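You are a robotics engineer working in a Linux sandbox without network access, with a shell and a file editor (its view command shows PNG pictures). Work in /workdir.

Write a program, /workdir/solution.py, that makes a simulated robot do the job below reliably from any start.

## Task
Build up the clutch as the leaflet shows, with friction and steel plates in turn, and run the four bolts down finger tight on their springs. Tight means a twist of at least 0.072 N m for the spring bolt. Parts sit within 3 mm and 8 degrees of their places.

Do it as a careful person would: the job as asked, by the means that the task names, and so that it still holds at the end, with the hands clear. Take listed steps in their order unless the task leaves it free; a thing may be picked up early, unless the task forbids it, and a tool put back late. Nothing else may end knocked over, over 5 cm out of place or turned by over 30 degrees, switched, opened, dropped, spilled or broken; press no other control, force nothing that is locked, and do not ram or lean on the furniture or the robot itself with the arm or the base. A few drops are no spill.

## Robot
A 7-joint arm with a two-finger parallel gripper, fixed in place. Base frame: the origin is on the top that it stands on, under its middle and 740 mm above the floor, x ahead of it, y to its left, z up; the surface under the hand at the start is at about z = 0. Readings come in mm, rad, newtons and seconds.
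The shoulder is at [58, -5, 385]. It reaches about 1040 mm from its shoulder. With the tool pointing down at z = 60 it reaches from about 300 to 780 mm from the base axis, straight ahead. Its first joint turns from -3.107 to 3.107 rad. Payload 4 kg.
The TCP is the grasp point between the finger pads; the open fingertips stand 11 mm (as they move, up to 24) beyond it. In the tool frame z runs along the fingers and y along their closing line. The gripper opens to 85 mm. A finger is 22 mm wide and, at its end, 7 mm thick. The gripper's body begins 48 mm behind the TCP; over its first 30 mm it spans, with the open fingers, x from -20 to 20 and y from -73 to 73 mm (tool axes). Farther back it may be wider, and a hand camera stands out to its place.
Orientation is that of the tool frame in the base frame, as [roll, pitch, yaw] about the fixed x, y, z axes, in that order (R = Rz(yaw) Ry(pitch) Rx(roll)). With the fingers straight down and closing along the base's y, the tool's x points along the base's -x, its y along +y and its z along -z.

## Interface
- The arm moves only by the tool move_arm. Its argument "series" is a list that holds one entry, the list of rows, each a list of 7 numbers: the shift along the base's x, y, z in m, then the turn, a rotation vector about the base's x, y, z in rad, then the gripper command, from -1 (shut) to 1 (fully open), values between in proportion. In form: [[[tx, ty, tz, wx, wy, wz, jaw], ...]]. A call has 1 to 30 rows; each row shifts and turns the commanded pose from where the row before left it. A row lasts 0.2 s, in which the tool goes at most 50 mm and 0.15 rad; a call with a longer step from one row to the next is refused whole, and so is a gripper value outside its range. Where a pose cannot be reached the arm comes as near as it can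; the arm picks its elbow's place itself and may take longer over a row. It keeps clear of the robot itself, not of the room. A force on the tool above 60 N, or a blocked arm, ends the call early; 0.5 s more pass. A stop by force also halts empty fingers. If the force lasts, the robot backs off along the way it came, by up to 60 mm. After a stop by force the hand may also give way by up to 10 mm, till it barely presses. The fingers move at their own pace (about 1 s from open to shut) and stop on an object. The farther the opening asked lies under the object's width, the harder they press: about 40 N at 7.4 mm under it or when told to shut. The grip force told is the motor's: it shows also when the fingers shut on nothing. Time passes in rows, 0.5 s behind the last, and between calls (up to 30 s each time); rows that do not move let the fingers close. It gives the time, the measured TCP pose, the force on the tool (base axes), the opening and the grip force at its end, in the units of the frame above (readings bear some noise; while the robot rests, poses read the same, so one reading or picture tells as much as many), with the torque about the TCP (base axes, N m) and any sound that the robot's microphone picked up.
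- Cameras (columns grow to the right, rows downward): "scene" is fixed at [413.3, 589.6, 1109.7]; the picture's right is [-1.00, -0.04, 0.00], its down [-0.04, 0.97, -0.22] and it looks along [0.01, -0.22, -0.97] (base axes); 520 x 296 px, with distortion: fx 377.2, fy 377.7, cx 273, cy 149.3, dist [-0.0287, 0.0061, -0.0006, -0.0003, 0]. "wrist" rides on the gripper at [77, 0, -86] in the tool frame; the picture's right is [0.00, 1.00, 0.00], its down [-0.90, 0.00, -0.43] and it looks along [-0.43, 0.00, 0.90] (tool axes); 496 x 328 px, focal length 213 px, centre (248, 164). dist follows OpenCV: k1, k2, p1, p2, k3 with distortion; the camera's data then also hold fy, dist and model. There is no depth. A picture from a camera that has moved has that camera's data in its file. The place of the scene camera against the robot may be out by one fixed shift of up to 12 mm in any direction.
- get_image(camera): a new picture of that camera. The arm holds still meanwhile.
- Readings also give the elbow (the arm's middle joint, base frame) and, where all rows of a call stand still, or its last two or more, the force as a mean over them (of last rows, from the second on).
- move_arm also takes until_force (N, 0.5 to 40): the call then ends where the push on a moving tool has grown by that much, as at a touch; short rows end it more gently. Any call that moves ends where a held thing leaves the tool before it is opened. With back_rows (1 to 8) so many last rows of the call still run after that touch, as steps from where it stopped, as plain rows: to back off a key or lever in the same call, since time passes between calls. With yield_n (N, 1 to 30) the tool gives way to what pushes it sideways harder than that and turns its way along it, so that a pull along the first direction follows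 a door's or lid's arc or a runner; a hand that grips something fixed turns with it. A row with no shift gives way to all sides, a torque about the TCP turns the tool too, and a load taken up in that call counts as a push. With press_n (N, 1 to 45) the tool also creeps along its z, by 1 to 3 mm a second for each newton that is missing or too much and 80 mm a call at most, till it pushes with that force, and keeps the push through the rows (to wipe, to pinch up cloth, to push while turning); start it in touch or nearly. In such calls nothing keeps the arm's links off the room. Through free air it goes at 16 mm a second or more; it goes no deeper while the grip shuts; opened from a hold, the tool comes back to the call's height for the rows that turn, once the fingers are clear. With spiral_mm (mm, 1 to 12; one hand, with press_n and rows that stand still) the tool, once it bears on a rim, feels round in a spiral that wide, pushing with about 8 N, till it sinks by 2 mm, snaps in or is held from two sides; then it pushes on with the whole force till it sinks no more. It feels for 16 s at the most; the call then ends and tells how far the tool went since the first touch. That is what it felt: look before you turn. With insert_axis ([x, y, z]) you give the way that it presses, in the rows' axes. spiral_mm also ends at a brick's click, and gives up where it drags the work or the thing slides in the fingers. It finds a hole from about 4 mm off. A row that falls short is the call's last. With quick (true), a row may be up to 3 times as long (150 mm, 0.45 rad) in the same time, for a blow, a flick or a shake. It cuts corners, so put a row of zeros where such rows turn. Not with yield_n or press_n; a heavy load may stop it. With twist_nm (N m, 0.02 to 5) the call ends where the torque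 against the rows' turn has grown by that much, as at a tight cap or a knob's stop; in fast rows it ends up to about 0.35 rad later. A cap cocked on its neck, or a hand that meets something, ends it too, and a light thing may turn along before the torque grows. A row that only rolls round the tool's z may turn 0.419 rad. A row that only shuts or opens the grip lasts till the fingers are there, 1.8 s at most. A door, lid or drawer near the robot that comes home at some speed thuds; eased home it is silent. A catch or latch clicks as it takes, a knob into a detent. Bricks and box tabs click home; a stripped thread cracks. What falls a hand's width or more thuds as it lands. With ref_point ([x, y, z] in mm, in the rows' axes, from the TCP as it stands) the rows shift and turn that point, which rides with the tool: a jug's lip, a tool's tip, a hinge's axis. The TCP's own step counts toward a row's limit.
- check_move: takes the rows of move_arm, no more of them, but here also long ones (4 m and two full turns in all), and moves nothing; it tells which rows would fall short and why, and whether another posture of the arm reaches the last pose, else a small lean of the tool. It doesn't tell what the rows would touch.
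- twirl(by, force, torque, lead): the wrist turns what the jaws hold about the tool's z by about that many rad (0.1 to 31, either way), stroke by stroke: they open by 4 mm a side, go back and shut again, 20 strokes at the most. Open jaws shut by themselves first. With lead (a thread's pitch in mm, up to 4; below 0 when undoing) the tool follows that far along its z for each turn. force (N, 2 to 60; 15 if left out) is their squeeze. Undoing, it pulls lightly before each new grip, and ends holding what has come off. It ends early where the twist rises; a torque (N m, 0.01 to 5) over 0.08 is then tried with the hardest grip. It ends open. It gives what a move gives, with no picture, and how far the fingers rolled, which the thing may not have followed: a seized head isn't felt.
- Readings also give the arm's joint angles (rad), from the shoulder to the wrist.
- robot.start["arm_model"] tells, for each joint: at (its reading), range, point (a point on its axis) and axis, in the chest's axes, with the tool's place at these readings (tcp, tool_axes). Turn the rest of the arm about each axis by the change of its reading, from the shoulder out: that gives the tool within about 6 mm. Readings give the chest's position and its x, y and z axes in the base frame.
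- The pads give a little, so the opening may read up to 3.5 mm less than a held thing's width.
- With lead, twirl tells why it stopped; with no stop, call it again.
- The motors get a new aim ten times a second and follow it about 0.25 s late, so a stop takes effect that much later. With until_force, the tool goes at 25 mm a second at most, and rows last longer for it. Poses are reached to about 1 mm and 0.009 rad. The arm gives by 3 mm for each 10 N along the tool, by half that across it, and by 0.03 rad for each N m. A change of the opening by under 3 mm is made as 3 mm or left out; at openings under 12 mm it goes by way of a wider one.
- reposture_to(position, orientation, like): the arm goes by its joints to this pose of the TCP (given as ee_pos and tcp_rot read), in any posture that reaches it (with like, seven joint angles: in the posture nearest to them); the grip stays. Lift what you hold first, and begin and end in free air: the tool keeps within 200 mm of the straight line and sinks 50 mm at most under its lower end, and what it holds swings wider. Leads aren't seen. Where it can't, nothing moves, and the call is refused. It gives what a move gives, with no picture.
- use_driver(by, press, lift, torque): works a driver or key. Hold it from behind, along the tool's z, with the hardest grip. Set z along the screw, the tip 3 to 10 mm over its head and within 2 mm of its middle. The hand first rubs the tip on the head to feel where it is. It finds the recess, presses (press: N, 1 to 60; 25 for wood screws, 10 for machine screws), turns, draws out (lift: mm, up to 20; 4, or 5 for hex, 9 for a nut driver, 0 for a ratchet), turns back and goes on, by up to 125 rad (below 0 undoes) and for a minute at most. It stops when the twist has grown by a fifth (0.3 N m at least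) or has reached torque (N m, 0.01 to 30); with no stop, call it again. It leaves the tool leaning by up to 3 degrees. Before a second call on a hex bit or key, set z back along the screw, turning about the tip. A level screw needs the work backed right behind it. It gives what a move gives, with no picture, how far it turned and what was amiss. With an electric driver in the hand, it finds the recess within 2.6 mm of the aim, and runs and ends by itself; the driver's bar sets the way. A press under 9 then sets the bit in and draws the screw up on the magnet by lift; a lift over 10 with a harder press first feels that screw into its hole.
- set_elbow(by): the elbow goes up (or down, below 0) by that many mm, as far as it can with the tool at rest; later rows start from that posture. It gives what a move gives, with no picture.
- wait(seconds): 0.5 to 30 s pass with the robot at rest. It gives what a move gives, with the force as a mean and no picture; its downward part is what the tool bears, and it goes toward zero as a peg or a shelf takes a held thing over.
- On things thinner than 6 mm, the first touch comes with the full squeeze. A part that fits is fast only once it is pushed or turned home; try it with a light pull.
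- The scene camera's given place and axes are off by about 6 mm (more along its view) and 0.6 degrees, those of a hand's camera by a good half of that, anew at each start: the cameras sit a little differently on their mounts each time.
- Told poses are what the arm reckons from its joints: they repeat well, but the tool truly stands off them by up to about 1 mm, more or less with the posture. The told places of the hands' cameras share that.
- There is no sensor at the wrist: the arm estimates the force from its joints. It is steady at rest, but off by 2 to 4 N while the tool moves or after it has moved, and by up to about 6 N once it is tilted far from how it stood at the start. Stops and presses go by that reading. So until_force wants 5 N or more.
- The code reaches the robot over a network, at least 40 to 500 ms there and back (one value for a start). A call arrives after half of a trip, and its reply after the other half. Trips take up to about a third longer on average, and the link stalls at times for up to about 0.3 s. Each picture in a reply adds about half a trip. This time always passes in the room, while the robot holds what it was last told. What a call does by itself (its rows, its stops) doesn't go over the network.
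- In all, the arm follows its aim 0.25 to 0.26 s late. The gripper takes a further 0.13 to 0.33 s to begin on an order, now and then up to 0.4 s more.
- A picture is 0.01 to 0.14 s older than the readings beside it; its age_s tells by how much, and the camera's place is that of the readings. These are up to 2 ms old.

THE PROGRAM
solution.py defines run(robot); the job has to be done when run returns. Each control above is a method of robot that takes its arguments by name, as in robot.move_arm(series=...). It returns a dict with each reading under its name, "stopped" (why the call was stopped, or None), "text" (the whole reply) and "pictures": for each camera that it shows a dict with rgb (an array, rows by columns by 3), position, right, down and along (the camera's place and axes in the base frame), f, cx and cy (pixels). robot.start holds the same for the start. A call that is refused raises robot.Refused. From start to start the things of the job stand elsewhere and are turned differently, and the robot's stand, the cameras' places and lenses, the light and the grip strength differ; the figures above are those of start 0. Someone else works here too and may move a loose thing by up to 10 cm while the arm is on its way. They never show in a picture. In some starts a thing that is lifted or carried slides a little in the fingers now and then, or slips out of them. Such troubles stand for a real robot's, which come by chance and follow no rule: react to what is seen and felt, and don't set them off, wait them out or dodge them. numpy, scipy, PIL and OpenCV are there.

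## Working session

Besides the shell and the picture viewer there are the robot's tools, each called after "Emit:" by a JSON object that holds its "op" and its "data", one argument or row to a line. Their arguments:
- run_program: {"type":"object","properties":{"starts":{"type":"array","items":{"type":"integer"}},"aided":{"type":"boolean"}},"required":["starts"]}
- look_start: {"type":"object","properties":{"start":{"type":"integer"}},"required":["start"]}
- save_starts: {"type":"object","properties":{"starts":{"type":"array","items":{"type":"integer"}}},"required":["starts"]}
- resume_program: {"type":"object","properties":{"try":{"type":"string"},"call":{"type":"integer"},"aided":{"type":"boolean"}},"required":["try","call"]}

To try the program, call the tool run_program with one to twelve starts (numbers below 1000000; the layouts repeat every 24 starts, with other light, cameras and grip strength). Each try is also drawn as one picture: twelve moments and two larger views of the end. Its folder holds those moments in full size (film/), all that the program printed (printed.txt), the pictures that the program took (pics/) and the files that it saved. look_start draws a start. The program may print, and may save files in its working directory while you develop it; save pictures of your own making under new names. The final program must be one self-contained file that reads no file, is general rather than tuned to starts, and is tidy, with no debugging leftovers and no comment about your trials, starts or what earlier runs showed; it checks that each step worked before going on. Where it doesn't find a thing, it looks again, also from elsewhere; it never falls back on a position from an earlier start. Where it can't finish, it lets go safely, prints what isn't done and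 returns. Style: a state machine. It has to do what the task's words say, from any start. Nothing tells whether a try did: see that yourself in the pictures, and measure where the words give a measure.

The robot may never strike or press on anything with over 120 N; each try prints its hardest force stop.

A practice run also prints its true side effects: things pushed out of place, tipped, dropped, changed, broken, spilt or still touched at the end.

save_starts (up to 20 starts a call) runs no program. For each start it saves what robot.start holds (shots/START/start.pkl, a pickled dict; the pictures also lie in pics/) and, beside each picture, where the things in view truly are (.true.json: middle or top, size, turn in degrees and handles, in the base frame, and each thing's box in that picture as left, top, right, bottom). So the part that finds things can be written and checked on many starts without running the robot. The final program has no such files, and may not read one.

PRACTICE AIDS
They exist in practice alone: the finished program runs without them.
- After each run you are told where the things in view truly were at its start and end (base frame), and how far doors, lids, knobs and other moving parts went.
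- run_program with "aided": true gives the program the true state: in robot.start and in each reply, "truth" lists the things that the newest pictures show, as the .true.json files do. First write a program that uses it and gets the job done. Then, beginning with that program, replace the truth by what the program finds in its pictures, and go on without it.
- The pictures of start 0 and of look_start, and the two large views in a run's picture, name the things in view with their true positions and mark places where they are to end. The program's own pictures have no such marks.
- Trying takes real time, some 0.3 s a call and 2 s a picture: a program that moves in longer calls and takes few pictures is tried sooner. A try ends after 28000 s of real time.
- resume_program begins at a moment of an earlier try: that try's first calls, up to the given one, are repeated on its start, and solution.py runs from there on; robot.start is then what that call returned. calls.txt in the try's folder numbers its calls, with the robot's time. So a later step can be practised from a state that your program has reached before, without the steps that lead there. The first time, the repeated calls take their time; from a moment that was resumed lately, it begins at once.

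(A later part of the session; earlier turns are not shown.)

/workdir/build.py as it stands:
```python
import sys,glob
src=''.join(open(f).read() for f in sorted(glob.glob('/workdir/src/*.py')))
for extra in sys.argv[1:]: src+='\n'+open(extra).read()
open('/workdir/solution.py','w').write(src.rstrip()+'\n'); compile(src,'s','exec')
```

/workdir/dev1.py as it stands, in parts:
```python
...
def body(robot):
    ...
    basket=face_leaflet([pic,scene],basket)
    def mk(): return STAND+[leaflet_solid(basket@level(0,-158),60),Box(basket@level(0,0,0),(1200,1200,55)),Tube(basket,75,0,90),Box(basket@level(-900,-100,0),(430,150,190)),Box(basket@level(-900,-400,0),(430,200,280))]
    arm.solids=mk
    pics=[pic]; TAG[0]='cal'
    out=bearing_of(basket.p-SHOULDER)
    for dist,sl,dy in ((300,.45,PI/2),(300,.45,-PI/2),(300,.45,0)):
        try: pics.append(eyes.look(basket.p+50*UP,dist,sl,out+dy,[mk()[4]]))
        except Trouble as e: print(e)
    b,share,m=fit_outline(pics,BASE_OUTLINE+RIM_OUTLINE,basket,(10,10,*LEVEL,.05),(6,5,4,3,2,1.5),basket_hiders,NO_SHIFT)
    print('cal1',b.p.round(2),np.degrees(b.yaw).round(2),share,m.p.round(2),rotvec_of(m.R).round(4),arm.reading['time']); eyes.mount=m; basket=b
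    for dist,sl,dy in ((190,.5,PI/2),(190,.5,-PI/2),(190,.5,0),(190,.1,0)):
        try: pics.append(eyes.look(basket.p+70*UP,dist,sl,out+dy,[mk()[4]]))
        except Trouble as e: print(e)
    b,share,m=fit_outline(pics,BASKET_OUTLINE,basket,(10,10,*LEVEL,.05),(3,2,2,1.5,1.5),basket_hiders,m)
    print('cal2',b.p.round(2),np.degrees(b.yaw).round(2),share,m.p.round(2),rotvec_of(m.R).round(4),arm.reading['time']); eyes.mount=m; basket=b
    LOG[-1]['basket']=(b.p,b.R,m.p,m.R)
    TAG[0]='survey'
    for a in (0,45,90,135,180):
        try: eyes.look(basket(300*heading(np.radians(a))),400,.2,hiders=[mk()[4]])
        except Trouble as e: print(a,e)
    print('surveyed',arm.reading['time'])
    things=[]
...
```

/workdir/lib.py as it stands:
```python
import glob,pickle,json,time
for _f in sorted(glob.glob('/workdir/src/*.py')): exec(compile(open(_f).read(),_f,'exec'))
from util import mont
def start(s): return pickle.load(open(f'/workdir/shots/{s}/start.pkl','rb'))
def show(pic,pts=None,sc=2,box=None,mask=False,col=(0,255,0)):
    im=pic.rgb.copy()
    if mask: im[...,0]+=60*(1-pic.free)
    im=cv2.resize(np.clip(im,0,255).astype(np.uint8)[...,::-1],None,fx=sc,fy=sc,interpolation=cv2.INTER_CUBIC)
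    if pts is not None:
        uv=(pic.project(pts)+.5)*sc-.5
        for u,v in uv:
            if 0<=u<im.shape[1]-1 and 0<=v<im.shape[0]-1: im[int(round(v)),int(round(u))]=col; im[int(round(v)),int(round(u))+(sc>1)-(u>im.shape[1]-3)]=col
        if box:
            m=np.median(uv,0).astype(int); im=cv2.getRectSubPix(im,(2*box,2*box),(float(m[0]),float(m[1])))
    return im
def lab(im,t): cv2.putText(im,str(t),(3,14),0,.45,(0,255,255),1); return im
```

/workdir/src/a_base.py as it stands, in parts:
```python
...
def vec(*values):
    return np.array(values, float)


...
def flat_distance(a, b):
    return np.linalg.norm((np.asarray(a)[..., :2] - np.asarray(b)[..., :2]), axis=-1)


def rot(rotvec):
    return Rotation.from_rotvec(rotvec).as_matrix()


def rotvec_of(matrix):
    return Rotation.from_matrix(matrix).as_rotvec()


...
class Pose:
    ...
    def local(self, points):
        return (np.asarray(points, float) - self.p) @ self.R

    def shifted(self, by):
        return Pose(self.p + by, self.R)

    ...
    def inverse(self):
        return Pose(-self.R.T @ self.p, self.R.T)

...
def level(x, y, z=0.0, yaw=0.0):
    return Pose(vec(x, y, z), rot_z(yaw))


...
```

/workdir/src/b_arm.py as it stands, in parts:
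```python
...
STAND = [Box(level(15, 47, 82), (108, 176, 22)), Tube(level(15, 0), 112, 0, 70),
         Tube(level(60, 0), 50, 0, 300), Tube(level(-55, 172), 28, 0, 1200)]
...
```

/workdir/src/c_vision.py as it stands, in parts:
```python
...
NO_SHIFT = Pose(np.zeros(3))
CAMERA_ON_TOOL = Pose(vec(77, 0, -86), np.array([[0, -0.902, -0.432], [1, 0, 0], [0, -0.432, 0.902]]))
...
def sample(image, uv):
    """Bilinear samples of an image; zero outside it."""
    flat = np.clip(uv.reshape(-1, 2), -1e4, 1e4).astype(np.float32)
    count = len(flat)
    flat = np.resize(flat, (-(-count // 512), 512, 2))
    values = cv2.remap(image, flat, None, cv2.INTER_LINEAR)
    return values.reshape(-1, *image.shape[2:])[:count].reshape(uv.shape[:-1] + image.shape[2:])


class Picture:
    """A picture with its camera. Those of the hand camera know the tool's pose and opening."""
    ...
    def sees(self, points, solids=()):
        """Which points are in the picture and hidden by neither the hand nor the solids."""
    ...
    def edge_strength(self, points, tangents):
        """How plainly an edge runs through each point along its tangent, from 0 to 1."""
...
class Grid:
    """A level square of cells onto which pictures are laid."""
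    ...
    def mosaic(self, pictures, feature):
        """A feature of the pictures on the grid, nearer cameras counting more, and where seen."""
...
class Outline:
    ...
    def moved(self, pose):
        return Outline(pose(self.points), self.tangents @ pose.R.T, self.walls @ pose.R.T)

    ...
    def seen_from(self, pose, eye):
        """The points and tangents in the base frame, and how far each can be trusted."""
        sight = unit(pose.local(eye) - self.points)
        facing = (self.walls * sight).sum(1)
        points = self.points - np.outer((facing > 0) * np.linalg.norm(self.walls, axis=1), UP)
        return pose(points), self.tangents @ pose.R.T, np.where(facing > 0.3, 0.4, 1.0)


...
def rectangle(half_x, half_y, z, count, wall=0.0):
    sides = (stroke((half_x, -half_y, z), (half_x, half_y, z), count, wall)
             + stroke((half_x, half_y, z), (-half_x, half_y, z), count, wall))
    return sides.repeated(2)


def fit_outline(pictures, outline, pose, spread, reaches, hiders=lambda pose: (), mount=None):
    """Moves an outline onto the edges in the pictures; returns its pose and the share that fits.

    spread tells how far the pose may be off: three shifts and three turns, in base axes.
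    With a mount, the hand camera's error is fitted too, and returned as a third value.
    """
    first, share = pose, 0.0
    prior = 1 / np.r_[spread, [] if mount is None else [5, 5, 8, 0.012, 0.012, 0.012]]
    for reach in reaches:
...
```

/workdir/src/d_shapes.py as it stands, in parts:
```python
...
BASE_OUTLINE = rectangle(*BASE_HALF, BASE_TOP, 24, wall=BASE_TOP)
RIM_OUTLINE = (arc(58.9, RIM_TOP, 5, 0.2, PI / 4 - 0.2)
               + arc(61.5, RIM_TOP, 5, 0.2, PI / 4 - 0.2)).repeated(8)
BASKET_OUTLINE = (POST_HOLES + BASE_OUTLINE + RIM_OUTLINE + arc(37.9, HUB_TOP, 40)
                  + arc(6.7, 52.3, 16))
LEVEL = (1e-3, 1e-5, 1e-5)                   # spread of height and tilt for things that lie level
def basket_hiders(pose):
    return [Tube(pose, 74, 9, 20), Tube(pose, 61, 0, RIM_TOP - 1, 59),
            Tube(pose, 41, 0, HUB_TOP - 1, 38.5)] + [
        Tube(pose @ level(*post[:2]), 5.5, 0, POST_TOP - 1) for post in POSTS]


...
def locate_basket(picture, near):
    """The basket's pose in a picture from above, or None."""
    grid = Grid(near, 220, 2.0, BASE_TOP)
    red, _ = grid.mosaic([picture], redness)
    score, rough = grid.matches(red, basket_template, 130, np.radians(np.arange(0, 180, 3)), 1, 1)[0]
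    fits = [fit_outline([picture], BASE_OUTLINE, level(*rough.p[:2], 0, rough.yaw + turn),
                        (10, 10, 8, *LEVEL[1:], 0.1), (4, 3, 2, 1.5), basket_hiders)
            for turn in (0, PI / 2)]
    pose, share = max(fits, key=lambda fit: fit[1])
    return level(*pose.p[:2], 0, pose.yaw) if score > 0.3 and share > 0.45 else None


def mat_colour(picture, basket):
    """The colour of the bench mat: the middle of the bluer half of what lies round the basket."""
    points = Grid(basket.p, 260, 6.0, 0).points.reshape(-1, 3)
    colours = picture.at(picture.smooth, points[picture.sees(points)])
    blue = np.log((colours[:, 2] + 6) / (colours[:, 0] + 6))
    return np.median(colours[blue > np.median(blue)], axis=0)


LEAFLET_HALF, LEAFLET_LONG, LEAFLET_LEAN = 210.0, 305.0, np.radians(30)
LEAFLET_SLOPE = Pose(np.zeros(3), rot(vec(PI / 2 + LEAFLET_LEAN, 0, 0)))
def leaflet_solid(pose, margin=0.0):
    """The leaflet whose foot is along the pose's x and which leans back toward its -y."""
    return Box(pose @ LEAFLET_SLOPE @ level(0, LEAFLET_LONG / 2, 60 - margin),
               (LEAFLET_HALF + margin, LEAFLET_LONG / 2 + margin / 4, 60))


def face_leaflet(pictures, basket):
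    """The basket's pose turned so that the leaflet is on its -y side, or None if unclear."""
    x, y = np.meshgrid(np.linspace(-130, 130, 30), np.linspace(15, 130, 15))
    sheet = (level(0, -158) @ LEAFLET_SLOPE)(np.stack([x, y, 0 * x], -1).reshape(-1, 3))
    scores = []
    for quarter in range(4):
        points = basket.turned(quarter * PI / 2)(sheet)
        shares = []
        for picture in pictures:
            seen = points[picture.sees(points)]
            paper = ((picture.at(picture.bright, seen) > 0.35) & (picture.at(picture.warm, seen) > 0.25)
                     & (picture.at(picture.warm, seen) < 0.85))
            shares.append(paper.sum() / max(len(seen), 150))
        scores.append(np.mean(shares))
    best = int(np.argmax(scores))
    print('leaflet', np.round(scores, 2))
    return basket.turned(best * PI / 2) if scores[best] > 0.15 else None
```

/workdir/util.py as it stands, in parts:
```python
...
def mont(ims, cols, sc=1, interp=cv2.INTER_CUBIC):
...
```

```bash
cd /workdir && cat >> lib.py <<'E'
def loadlog(d,mount=None):
    L=pickle.load(open(d+'/log.pkl','rb')); fs=sorted(glob.glob(d+'/pics/*_wrist.png'))[-len(L):]
    cal=[l['basket'] for l in L if 'basket' in l]
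    out=[]
    for l,f in zip(L,fs):
        data=dict(l['data'],rgb=cv2.imread(f)[...,::-1].copy())
        m=mount or (Pose(*cal[-1][2:]) if cal else Pose(*l['mount']))
        p=Picture(data,m,Pose(*l['tool']),l['opening'],L[-1]['mat']); p.log=l; p.file=f; out.append(p)
    return out,(Pose(*cal[-1][:2]) if cal else None)
E
sed -i 's/flat = np.resize(flat, (-(-count \/\/ 512), 512, 2))/flat = np.resize(flat, (count \/\/ 512 + 1, 512, 2))/' src/c_vision.py
cat > t7.py <<'E'
from lib import *
P,b=loadlog('runs/009_start0')
ims=[]
for p in P[:8]:
    c=p.tool.inverse@p.told; print(c.p.round(2),rotvec_of(CAMERA_ON_TOOL.R.T@c.R).round(4),p.log['data']['age_s'],p.log['q'].round(2),p.log['time'])
    pts,_,_=BASKET_OUTLINE.seen_from(b,p.camera.p)
    ims.append(show(p,pts[p.sees(pts,basket_hiders(b))],2,200))
cv2.imwrite('v/a.png',mont(ims,4))
E
python t7.py; ls runs/009_start0/pics | head; head -20 runs/009_start0/calls.txt | cut -c1-200
```

```text
[ 7.734e+01 -3.000e-02 -8.631e+01] [ 0.0006 -0.0001  0.0011] 0.074 [ 0.38  0.33 -0.04  1.72 -0.21  1.19  2.04] 3.1
[ 76.63   0.18 -86.4 ] [ 0.0017 -0.0005  0.0013] 0.095 [ 0.38  0.45  0.03  1.88 -0.23  0.87 -1.14] 13.6
[ 77.24  -0.14 -86.54] [-0.0005 -0.0014  0.0012] 0.075 [0.89 0.45 0.02 1.87 0.21 0.87 1.18] 21.2
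[ 77.18   0.45 -86.58] [ 0.0017 -0.0014  0.0011] 0.089 [-0.32  0.63 -1.35  2.21  0.97  0.84  2.13] 26.4
[ 7.646e+01 -5.000e-02 -8.662e+01] [0.0033 0.0006 0.0004] 0.093 [ 0.49  0.59  0.01  1.99 -0.32  0.62 -1.16] 37.2
[ 76.97  -0.33 -86.63] [ 0.0009 -0.0012  0.0006] 0.08 [ 0.74  0.59 -0.02  1.98  0.32  0.61  1.17] 45.0
[ 76.87   0.47 -87.44] [ 0.0027 -0.0005 -0.0003] 0.101 [ 0.17  0.62 -0.64  2.15  0.93  0.46  2.24] 49.0
[ 77.34   0.29 -86.61] [ 0.0013 -0.0008  0.0003] 0.079 [ 0.14  0.97 -0.87  1.6   0.7   1.18  2.54] 52.1
000_scene.json
000_scene.png
000_wrist.json
000_wrist.png
002_wrist.json
002_wrist.png
005_wrist.json
005_wrist.png
008_wrist.json
008_wrist.png
1 3.1 s reposture_to
2 3.2 s get_image
3 13.6 s reposture_to
4 13.7 s get_image
5 21.2 s reposture_to
6 21.3 s get_image
7 24.0 s reposture_to
8 26.4 s reposture_to
9 26.5 s get_image
10 37.2 s reposture_to
11 37.3 s get_image
12 45.0 s reposture_to
13 45.0 s get_image
14 49.0 s reposture_to
15 49.1 s get_image
16 52.1 s reposture_to
17 52.2 s get_image
18 55.6 s reposture_to
19 55.6 s get_image
20 57.4 s reposture_to
```

View /workdir/v/a.png

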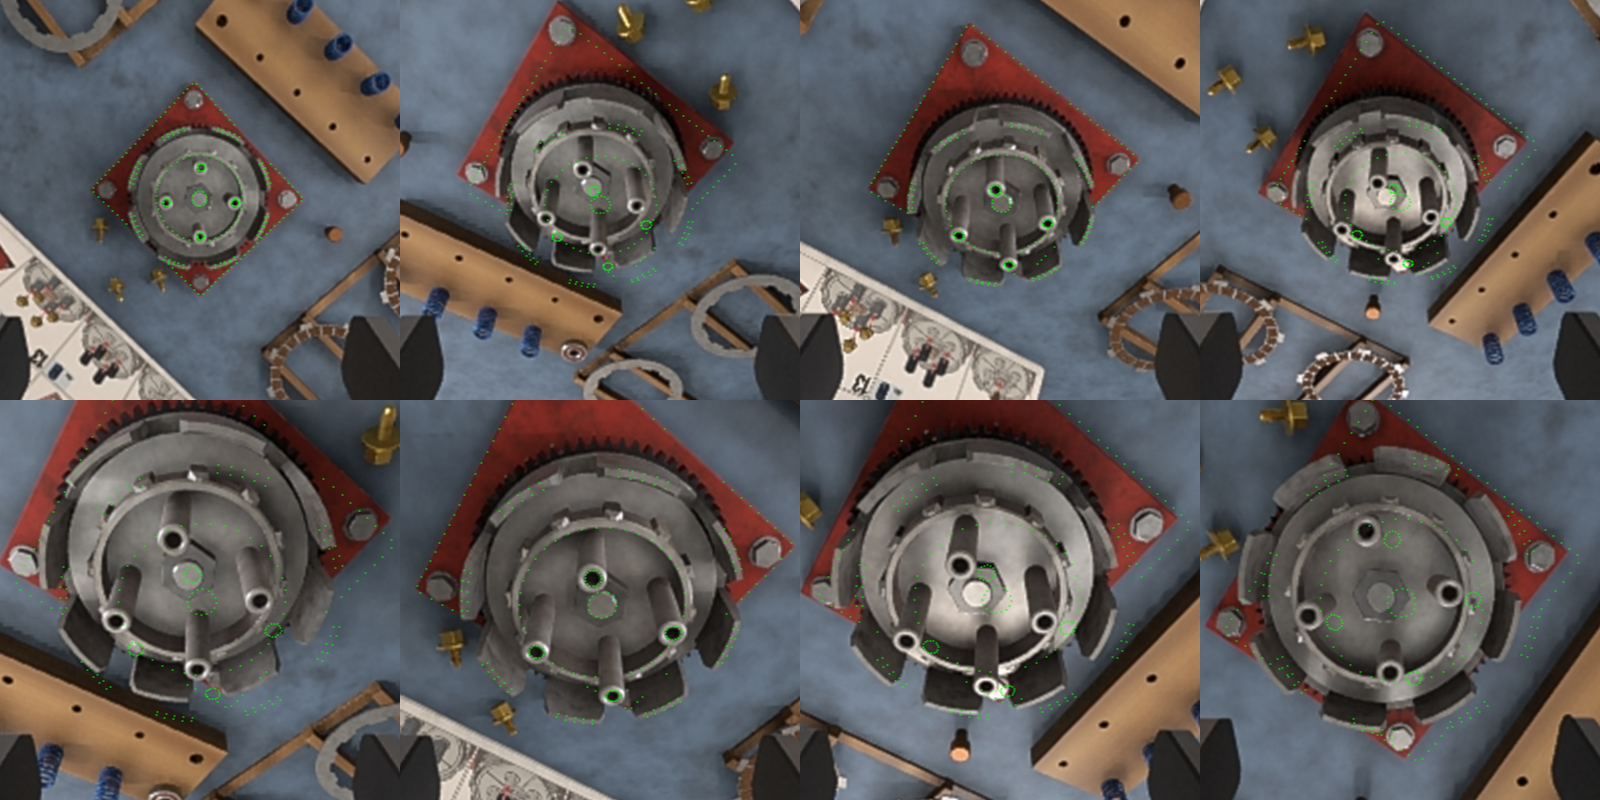

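```bash
cd /workdir && python - <<'E'
s=open('src/c_vision.py').read()
s=s.replace('''def fit_outline(''','''def scan_outline(pictures, outline, poses, hiders=lambda pose: ()):
    """How well the pictures' edges bear out an outline at each of some poses near each other."""
    scores = np.zeros(len(poses))
    for picture in pictures:
        points, tangents, trust = outline.seen_from(poses[0], picture.camera.p)
        seen = picture.sees(points, hiders(poses[0]))
        points, tangents = poses[0].local(points[seen]), tangents[seen] @ poses[0].R
        p, R = np.array([pose.p for pose in poses]), np.array([pose.R.T for pose in poses])
        scores += picture.edge_strength(points @ R + p[:, None], tangents @ R) @ trust[seen]
    return scores / (len(pictures) * len(outline.points))


def slide_outline(pictures, outline, pose, span, step, hiders=lambda pose: ()):
    """The level shift of a pose, by span at most, at which an outline fits the pictures best."""
    ticks = np.arange(-int(span / step), int(span / step) + 1) * step
    poses = [pose] + [pose.shifted((x, y, 0)) for x in ticks for y in ticks]
    return poses[scan_outline(pictures, outline, poses, hiders).argmax()]


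def fit_outline(''')
open('src/c_vision.py','w').write(s)
s=open('src/d_shapes.py').read()
s=s.replace('''def mat_colour(''','''def calibrate(pictures, basket, mount):
    """The basket's pose, the share of its edges that fit, and the error of the camera's mount."""
    marks = BASKET_OUTLINE.points[::8]
    sightings = []
    for picture in pictures:
        picture.camera = picture.told @ mount
        pose = slide_outline([picture], BASKET_OUTLINE, basket, 24, 1.5, basket_hiders)
        pose, share = fit_outline([picture], BASKET_OUTLINE, pose, (9, 9, 9, 0.02, 0.02, 0.03),
                                  (3, 2, 2, 1.5), basket_hiders)
        if share > 0.5:
            sightings.append((picture, picture.camera.local(pose(marks))))
    if len(sightings) < 3:
        return basket, 0.0, mount

    def unpack(x):
        return level(x[0], x[1], 0, x[2]), Pose(x[3:6], rot(x[6:]))

    def misses(x):
        pose, error = unpack(x)
        return np.concatenate([x[3:6] / 5, x[6:] / 0.01] + [
            ((picture.told @ error).local(pose(marks)) - seen).ravel() * 0.2
            for picture, seen in sightings])

    first = np.r_[basket.p[:2], basket.yaw, mount.p, rotvec_of(mount.R)]
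    basket, mount = unpack(optimize.least_squares(misses, first, loss="soft_l1", x_scale="jac").x)
    for picture in pictures:
        picture.camera = picture.told @ mount
    return fit_outline(pictures, BASKET_OUTLINE, basket, (9, 9, *LEVEL, 0.05), (2, 1.5, 1.5),
                       basket_hiders, mount)


def mat_colour(''')
open('src/d_shapes.py','w').write(s)
E
cat > t7.py <<'E'
from lib import *
np.set_printoptions(suppress=True,linewidth=200)
for run in ('runs/009_start0','runs/009_start3'):
  for mode in ('told','tool','mean'):
    P,b=loadlog(run)
    if mode!='told':
        for p in P:
            t=p.tool@Pose(vec(77,0,-86.6),CAMERA_ON_TOOL.R@rot([.0015,0,0]))
            p.told=t if mode=='tool' else Pose((t.p+p.told.p)/2,rot(rotvec_of(t.R@p.told.R.T)/2)@p.told.R)
    t0=time.time()
    for S in (P[:4],P[:8],P[4:8]):
        b2,sh,m=calibrate(S,b,NO_SHIFT); print(mode,b2.p.round(2),np.degrees(b2.yaw).round(2),round(sh,3),m.p.round(2),rotvec_of(m.R).round(4),round(time.time()-t0,1))
    b2,sh,m=calibrate(P[:8],b,NO_SHIFT)
    R=[]
    for p in P[:8]:
        q,s=fit_outline([p],BASKET_OUTLINE,b2,(9,9,9,1e-5,1e-5,.03),(2,1.5),basket_hiders); R.append(np.r_[q.p-b2.p,np.degrees(q.yaw-b2.yaw),s])
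    print(np.round(R,2) if mode=='told' else '', np.std(R,0).round(2))
E
python t7.py
```

```text
told [390.05 230.05   0.  ] 0.14 0.835 [-1.57  3.11  6.18] [-0.0057  0.0085 -0.0018] 0.6
told [389.99 230.18   0.  ] 0.08 0.827 [-1.26  2.7   6.96] [-0.0064  0.0076 -0.0011] 1.7
told [389.99 230.24   0.  ] -0.04 0.829 [-0.82  2.27  7.  ] [-0.0086  0.0052  0.0006] 2.2
[[-0.02 -0.31 -0.85 -0.01  0.81]
 [-0.11  0.16 -1.06 -0.07  0.87]
 [ 0.29 -0.35 -0.56  0.01  0.85]
 [ 0.13  0.23 -0.75  0.11  0.77]
 [ 0.19  0.2  -0.14  0.17  0.91]
 [-0.05 -0.06 -0.01 -0.03  0.85]
 [-0.19  0.32  1.    0.05  0.89]
 [-0.21 -0.12  0.22  0.01  0.91]] [0.17 0.24 0.63 0.07 0.04]
tool [390.34 230.28  -0.  ] 0.44 0.838 [-2.5   3.61  6.35] [-0.0046  0.0118 -0.0044] 0.6
tool [390.33 230.35   0.  ] 0.24 0.857 [-1.32  2.76  6.97] [-0.0069  0.0079 -0.0026] 1.7
tool [390.36 230.37   0.  ] 0.01 0.874 [-0.88  2.47  6.98] [-0.0083  0.0054  0.0002] 2.4
 [0.16 0.26 0.4  0.07 0.04]
mean [390.2  230.16   0.  ] 0.3 0.836 [-2.08  3.41  6.26] [-0.005   0.0103 -0.0032] 0.4
mean [390.16 230.27   0.  ] 0.18 0.851 [-1.31  2.72  7.  ] [-0.0066  0.0079 -0.0022] 1.4
mean [390.17 230.31   0.  ] -0.02 0.869 [-0.83  2.43  7.04] [-0.008   0.0051  0.0005] 1.8
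 [0.15 0.23 0.51 0.07 0.04]
told [538.07  13.95  -0.  ] 45.34 0.83 [-0.41  2.83  0.78] [ 0.0029  0.0027 -0.002 ] 0.5
told [538.    14.03  -0.  ] 45.29 0.821 [0.43 1.44 1.23] [-0.0009  0.     -0.0015] 1.5
told [537.97  14.08  -0.  ] 45.6 0.812 [0.35 1.21 1.25] [-0.0018  0.0013 -0.0062] 2.1
[[-0.05 -0.64 -0.86 -0.01  0.87]
 [ 0.22 -0.68 -0.23 -0.05  0.86]
 [ 0.05 -0.25 -0.62  0.03  0.87]
 [ 0.02  0.69 -0.25  0.03  0.84]
 [ 0.07 -0.42  0.43 -0.02  0.89]
 [-0.16  0.04  0.28  0.04  0.93]
 [-0.4   0.91  0.45  0.11  0.88]
 [ 0.05 -0.    0.04  0.05  0.95]] [0.18 0.55 0.45 0.05 0.04]
tool [537.77  14.2   -0.  ] 45.46 0.829 [-0.65  3.77  0.93] [ 0.0056  0.0031 -0.0033] 0.8
tool [537.63  14.37  -0.  ] 45.0 0.817 [0.26 2.15 1.34] [ 0.0015 -0.0007  0.004 ] 1.7
tool [537.51  14.47  -0.  ] 45.17 0.839 [0.5  1.78 1.4 ] [ 0.0004 -0.0011  0.0014] 2.2
 [0.23 0.51 0.52 0.1  0.03]
mean [537.92  14.09  -0.  ] 45.42 0.834 [-0.55  3.33  0.85] [ 0.0044  0.003  -0.0028] 0.4
mean [537.82  14.23  -0.  ] 45.14 0.81 [0.39 1.76 1.21] [ 0.0002 -0.0005  0.0013] 1.4
mean [537.75  14.28  -0.  ] 45.37 0.81 [0.42 1.54 1.25] [-0.0005  0.     -0.002 ] 1.9
 [0.2  0.54 0.49 0.07 0.04]
```

```bash
cd /workdir && cat >> lib.py <<'E'
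np.set_printoptions(suppress=True,linewidth=200)
def loadcal(run):
    P,b=loadlog(run); C=[p for p in P if p.log['tag'] in ('top','cal')][-8:]
    b,sh,m=calibrate(C,b,NO_SHIFT)
    for p in P: p.camera=p.told@m
    return P,b,m
E
cat > t7.py <<'E'
from lib import *
P,b,m=loadcal('runs/009_start0')
cv2.imwrite('v/a.png',mont([lab(show(p,None,1),(i,p.log['tag'])) for i,p in list(enumerate(P))[8:]],4))
E
python t7.py
```

```text
(no output)
```

View /workdir/v/a.png

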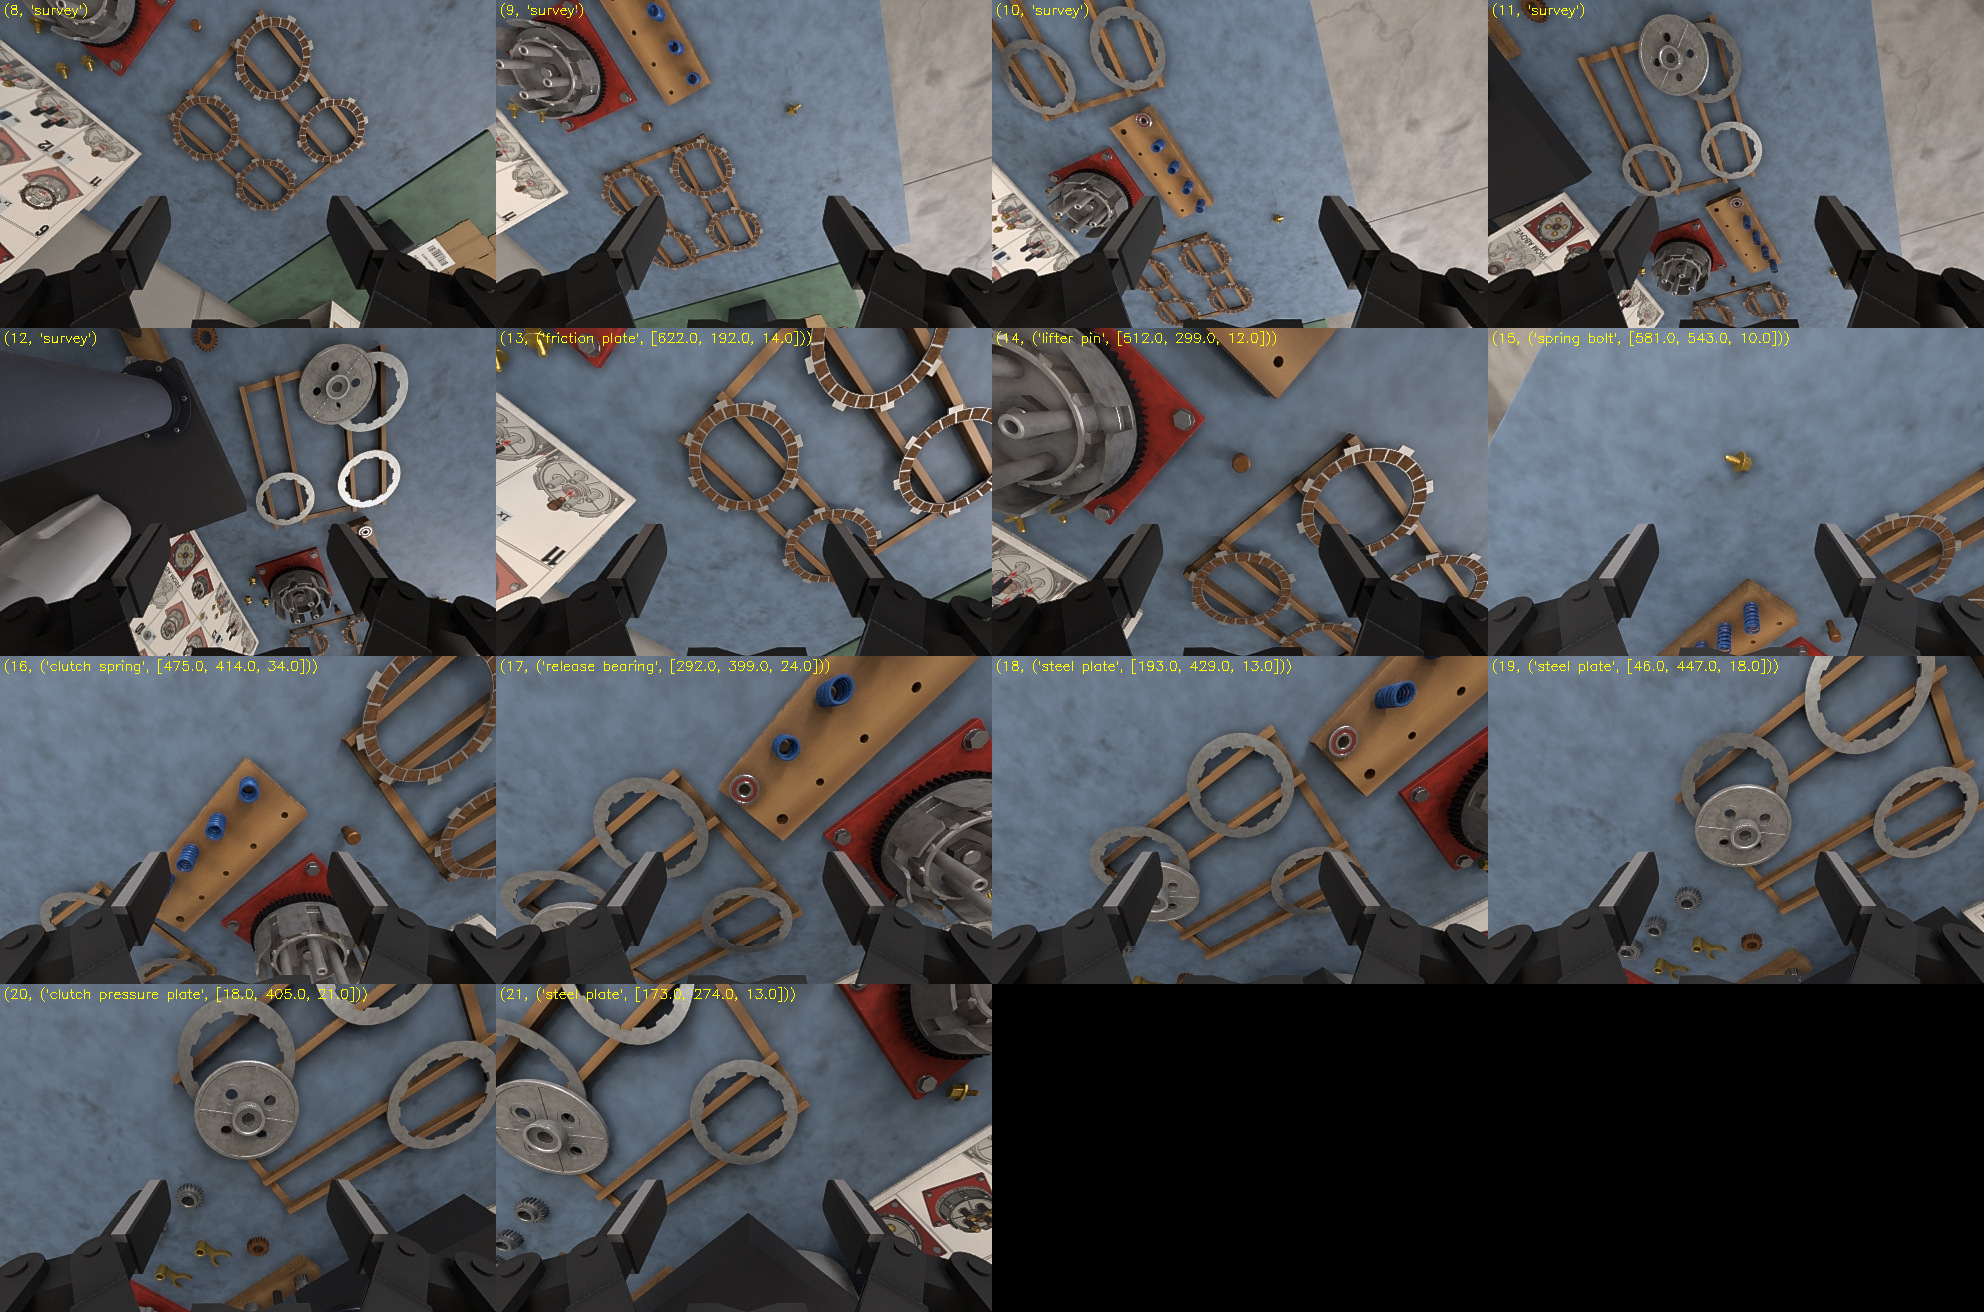

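```bash
cd /workdir && cat > t7.py <<'E'
from lib import *
ims=[]
for run in ('runs/009_start0','runs/009_start3'):
    P,b,m=loadcal(run)
    sh=rectangle(LEAFLET_HALF,LEAFLET_LONG/2,0,30).moved(LEAFLET_SLOPE@level(0,LEAFLET_LONG/2,0))
    S=P[:13]
    poses=[b@level(x,y) for x in np.arange(-80,80,3) for y in np.arange(-190,-130,2)]
    sc=scan_outline(S,sh,poses); q=poses[sc.argmax()]
    q,s=fit_outline(S,sh,q,(9,9,9,.05,.05,.05),(4,3,2,1.5)); r=b.inverse@q; print(r.p.round(1),rotvec_of(r.R).round(3),s)
    for i in (0,5,12):
        ims.append(show(P[i],q(sh.points),1))
    g=Grid(b.p,150,.5,20); g.points=b(Grid((0,160),150,.4,20).points)
    im,_=g.mosaic([p for p in P if p.log['tag']=='cal' or 'bearing' in str(p.log['tag']) or 'clutch spring' in str(p.log['tag'])],lambda p:p.rgb[...,0])
    cv2.imwrite('v/b%s.png'%run[-1],im[::-1])
cv2.imwrite('v/a.png',mont(ims,3))
cv2.imwrite('v/b.png',mont([cv2.imread('v/b0.png'),cv2.imread('v/b3.png')],2))
E
python t7.py
```

```text
[ -32.  -157.5    2.7] [-0.018 -0.005 -0.021] 0.8661616161616161
[ -76.  -157.5    3.3] [-0.027  0.002 -0.018] 0.8944591029023746[ WARN:0@2.431] global loadsave.cpp:1063 imwrite_ Unsupported depth image for selected encoder is fallbacked to CV_8U.
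```

View /workdir/v/a.png

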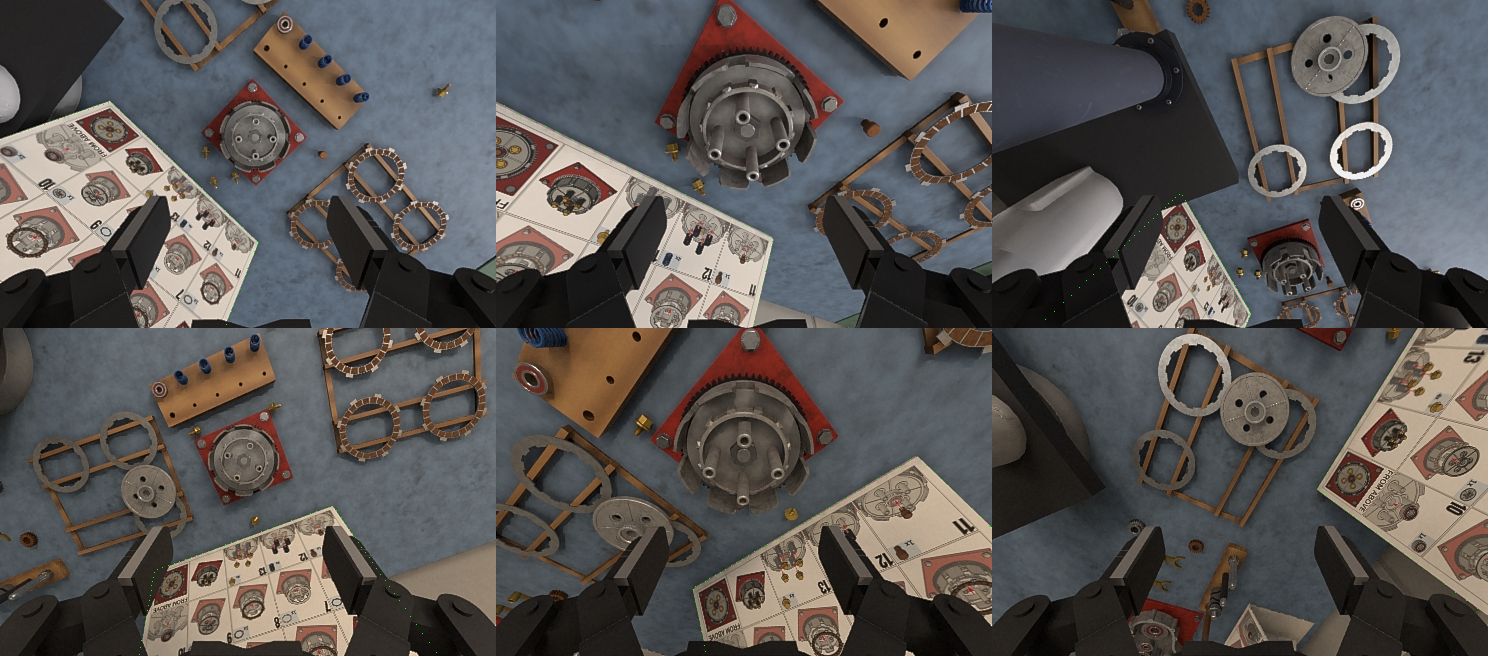

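```bash
cd /workdir && python - <<'E'
s=open('src/d_shapes.py').read()
s=s.replace('''    return level(*pose.p[:2], 0, pose.yaw) if score > 0.3 and share > 0.45 else None
''','''    if score < 0.3 or share < 0.45:
        return None
    pose, share = fit_outline([picture], BASKET_OUTLINE, pose, (5, 5, 8, 0.02, 0.02, 0.03),
                              (2, 1.5), basket_hiders)
    print('basket share', share, score)
    return level(*pose.p[:2], 0, pose.yaw) if share > 0.6 else None
''')
s=s.replace('''    print('leaflet', np.round(scores, 2))
''','')
s+='''def locate_leaflet(pictures, basket):
    """The pose of the middle of the leaflet's foot, or None."""
    sheet = rectangle(LEAFLET_HALF, LEAFLET_LONG / 2, 0, 30).moved(
        LEAFLET_SLOPE @ level(0, LEAFLET_LONG / 2))
    poses = [basket @ level(x, y, 2) for x in np.arange(-150, 151, 3) for y in range(-180, -139, 3)]
    poses.sort(key=lambda pose: flat_distance(pose.p, basket((0, -158, 0))))
    pose, share = fit_outline(pictures, sheet, poses[scan_outline(pictures, sheet, poses).argmax()],
                              (9, 9, 3, 0.03, 0.01, 0.08), (5, 4, 3, 2, 1.5))
    print('leaflet', (basket.inverse @ pose).p.round(1), share)
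    return pose if share > 0.55 else None


'''
open('src/d_shapes.py','w').write(s)
s=open('dev1.py').read()
s=s.replace("def mk(): return STAND+[leaflet_solid(basket@level(0,-158),60),","leaf=[leaflet_solid(basket@level(-30,-158),60)]\n    def mk(): return STAND+[leaf[0],")
s=s.replace("b,share,m=fit_outline(pics,BASE_OUTLINE+RIM_OUTLINE,basket,(10,10,*LEVEL,.05),(6,5,4,3,2,1.5),basket_hiders,NO_SHIFT)","b,share,m=calibrate(pics,basket,NO_SHIFT)")
s=s.replace("    for dist,sl,dy in ((190,","    lf=locate_leaflet(pics,basket)\n    if lf: leaf[0]=leaflet_solid(lf)\n    for dist,sl,dy in ((190,")
s=s.replace("b,share,m=fit_outline(pics,BASKET_OUTLINE,basket,(10,10,*LEVEL,.05),(3,2,2,1.5,1.5),basket_hiders,m)","b,share,m=calibrate(pics,basket,m)")
open('dev1.py','w').write(s)
E
python build.py dev1.py
```

```text
(no output)
```

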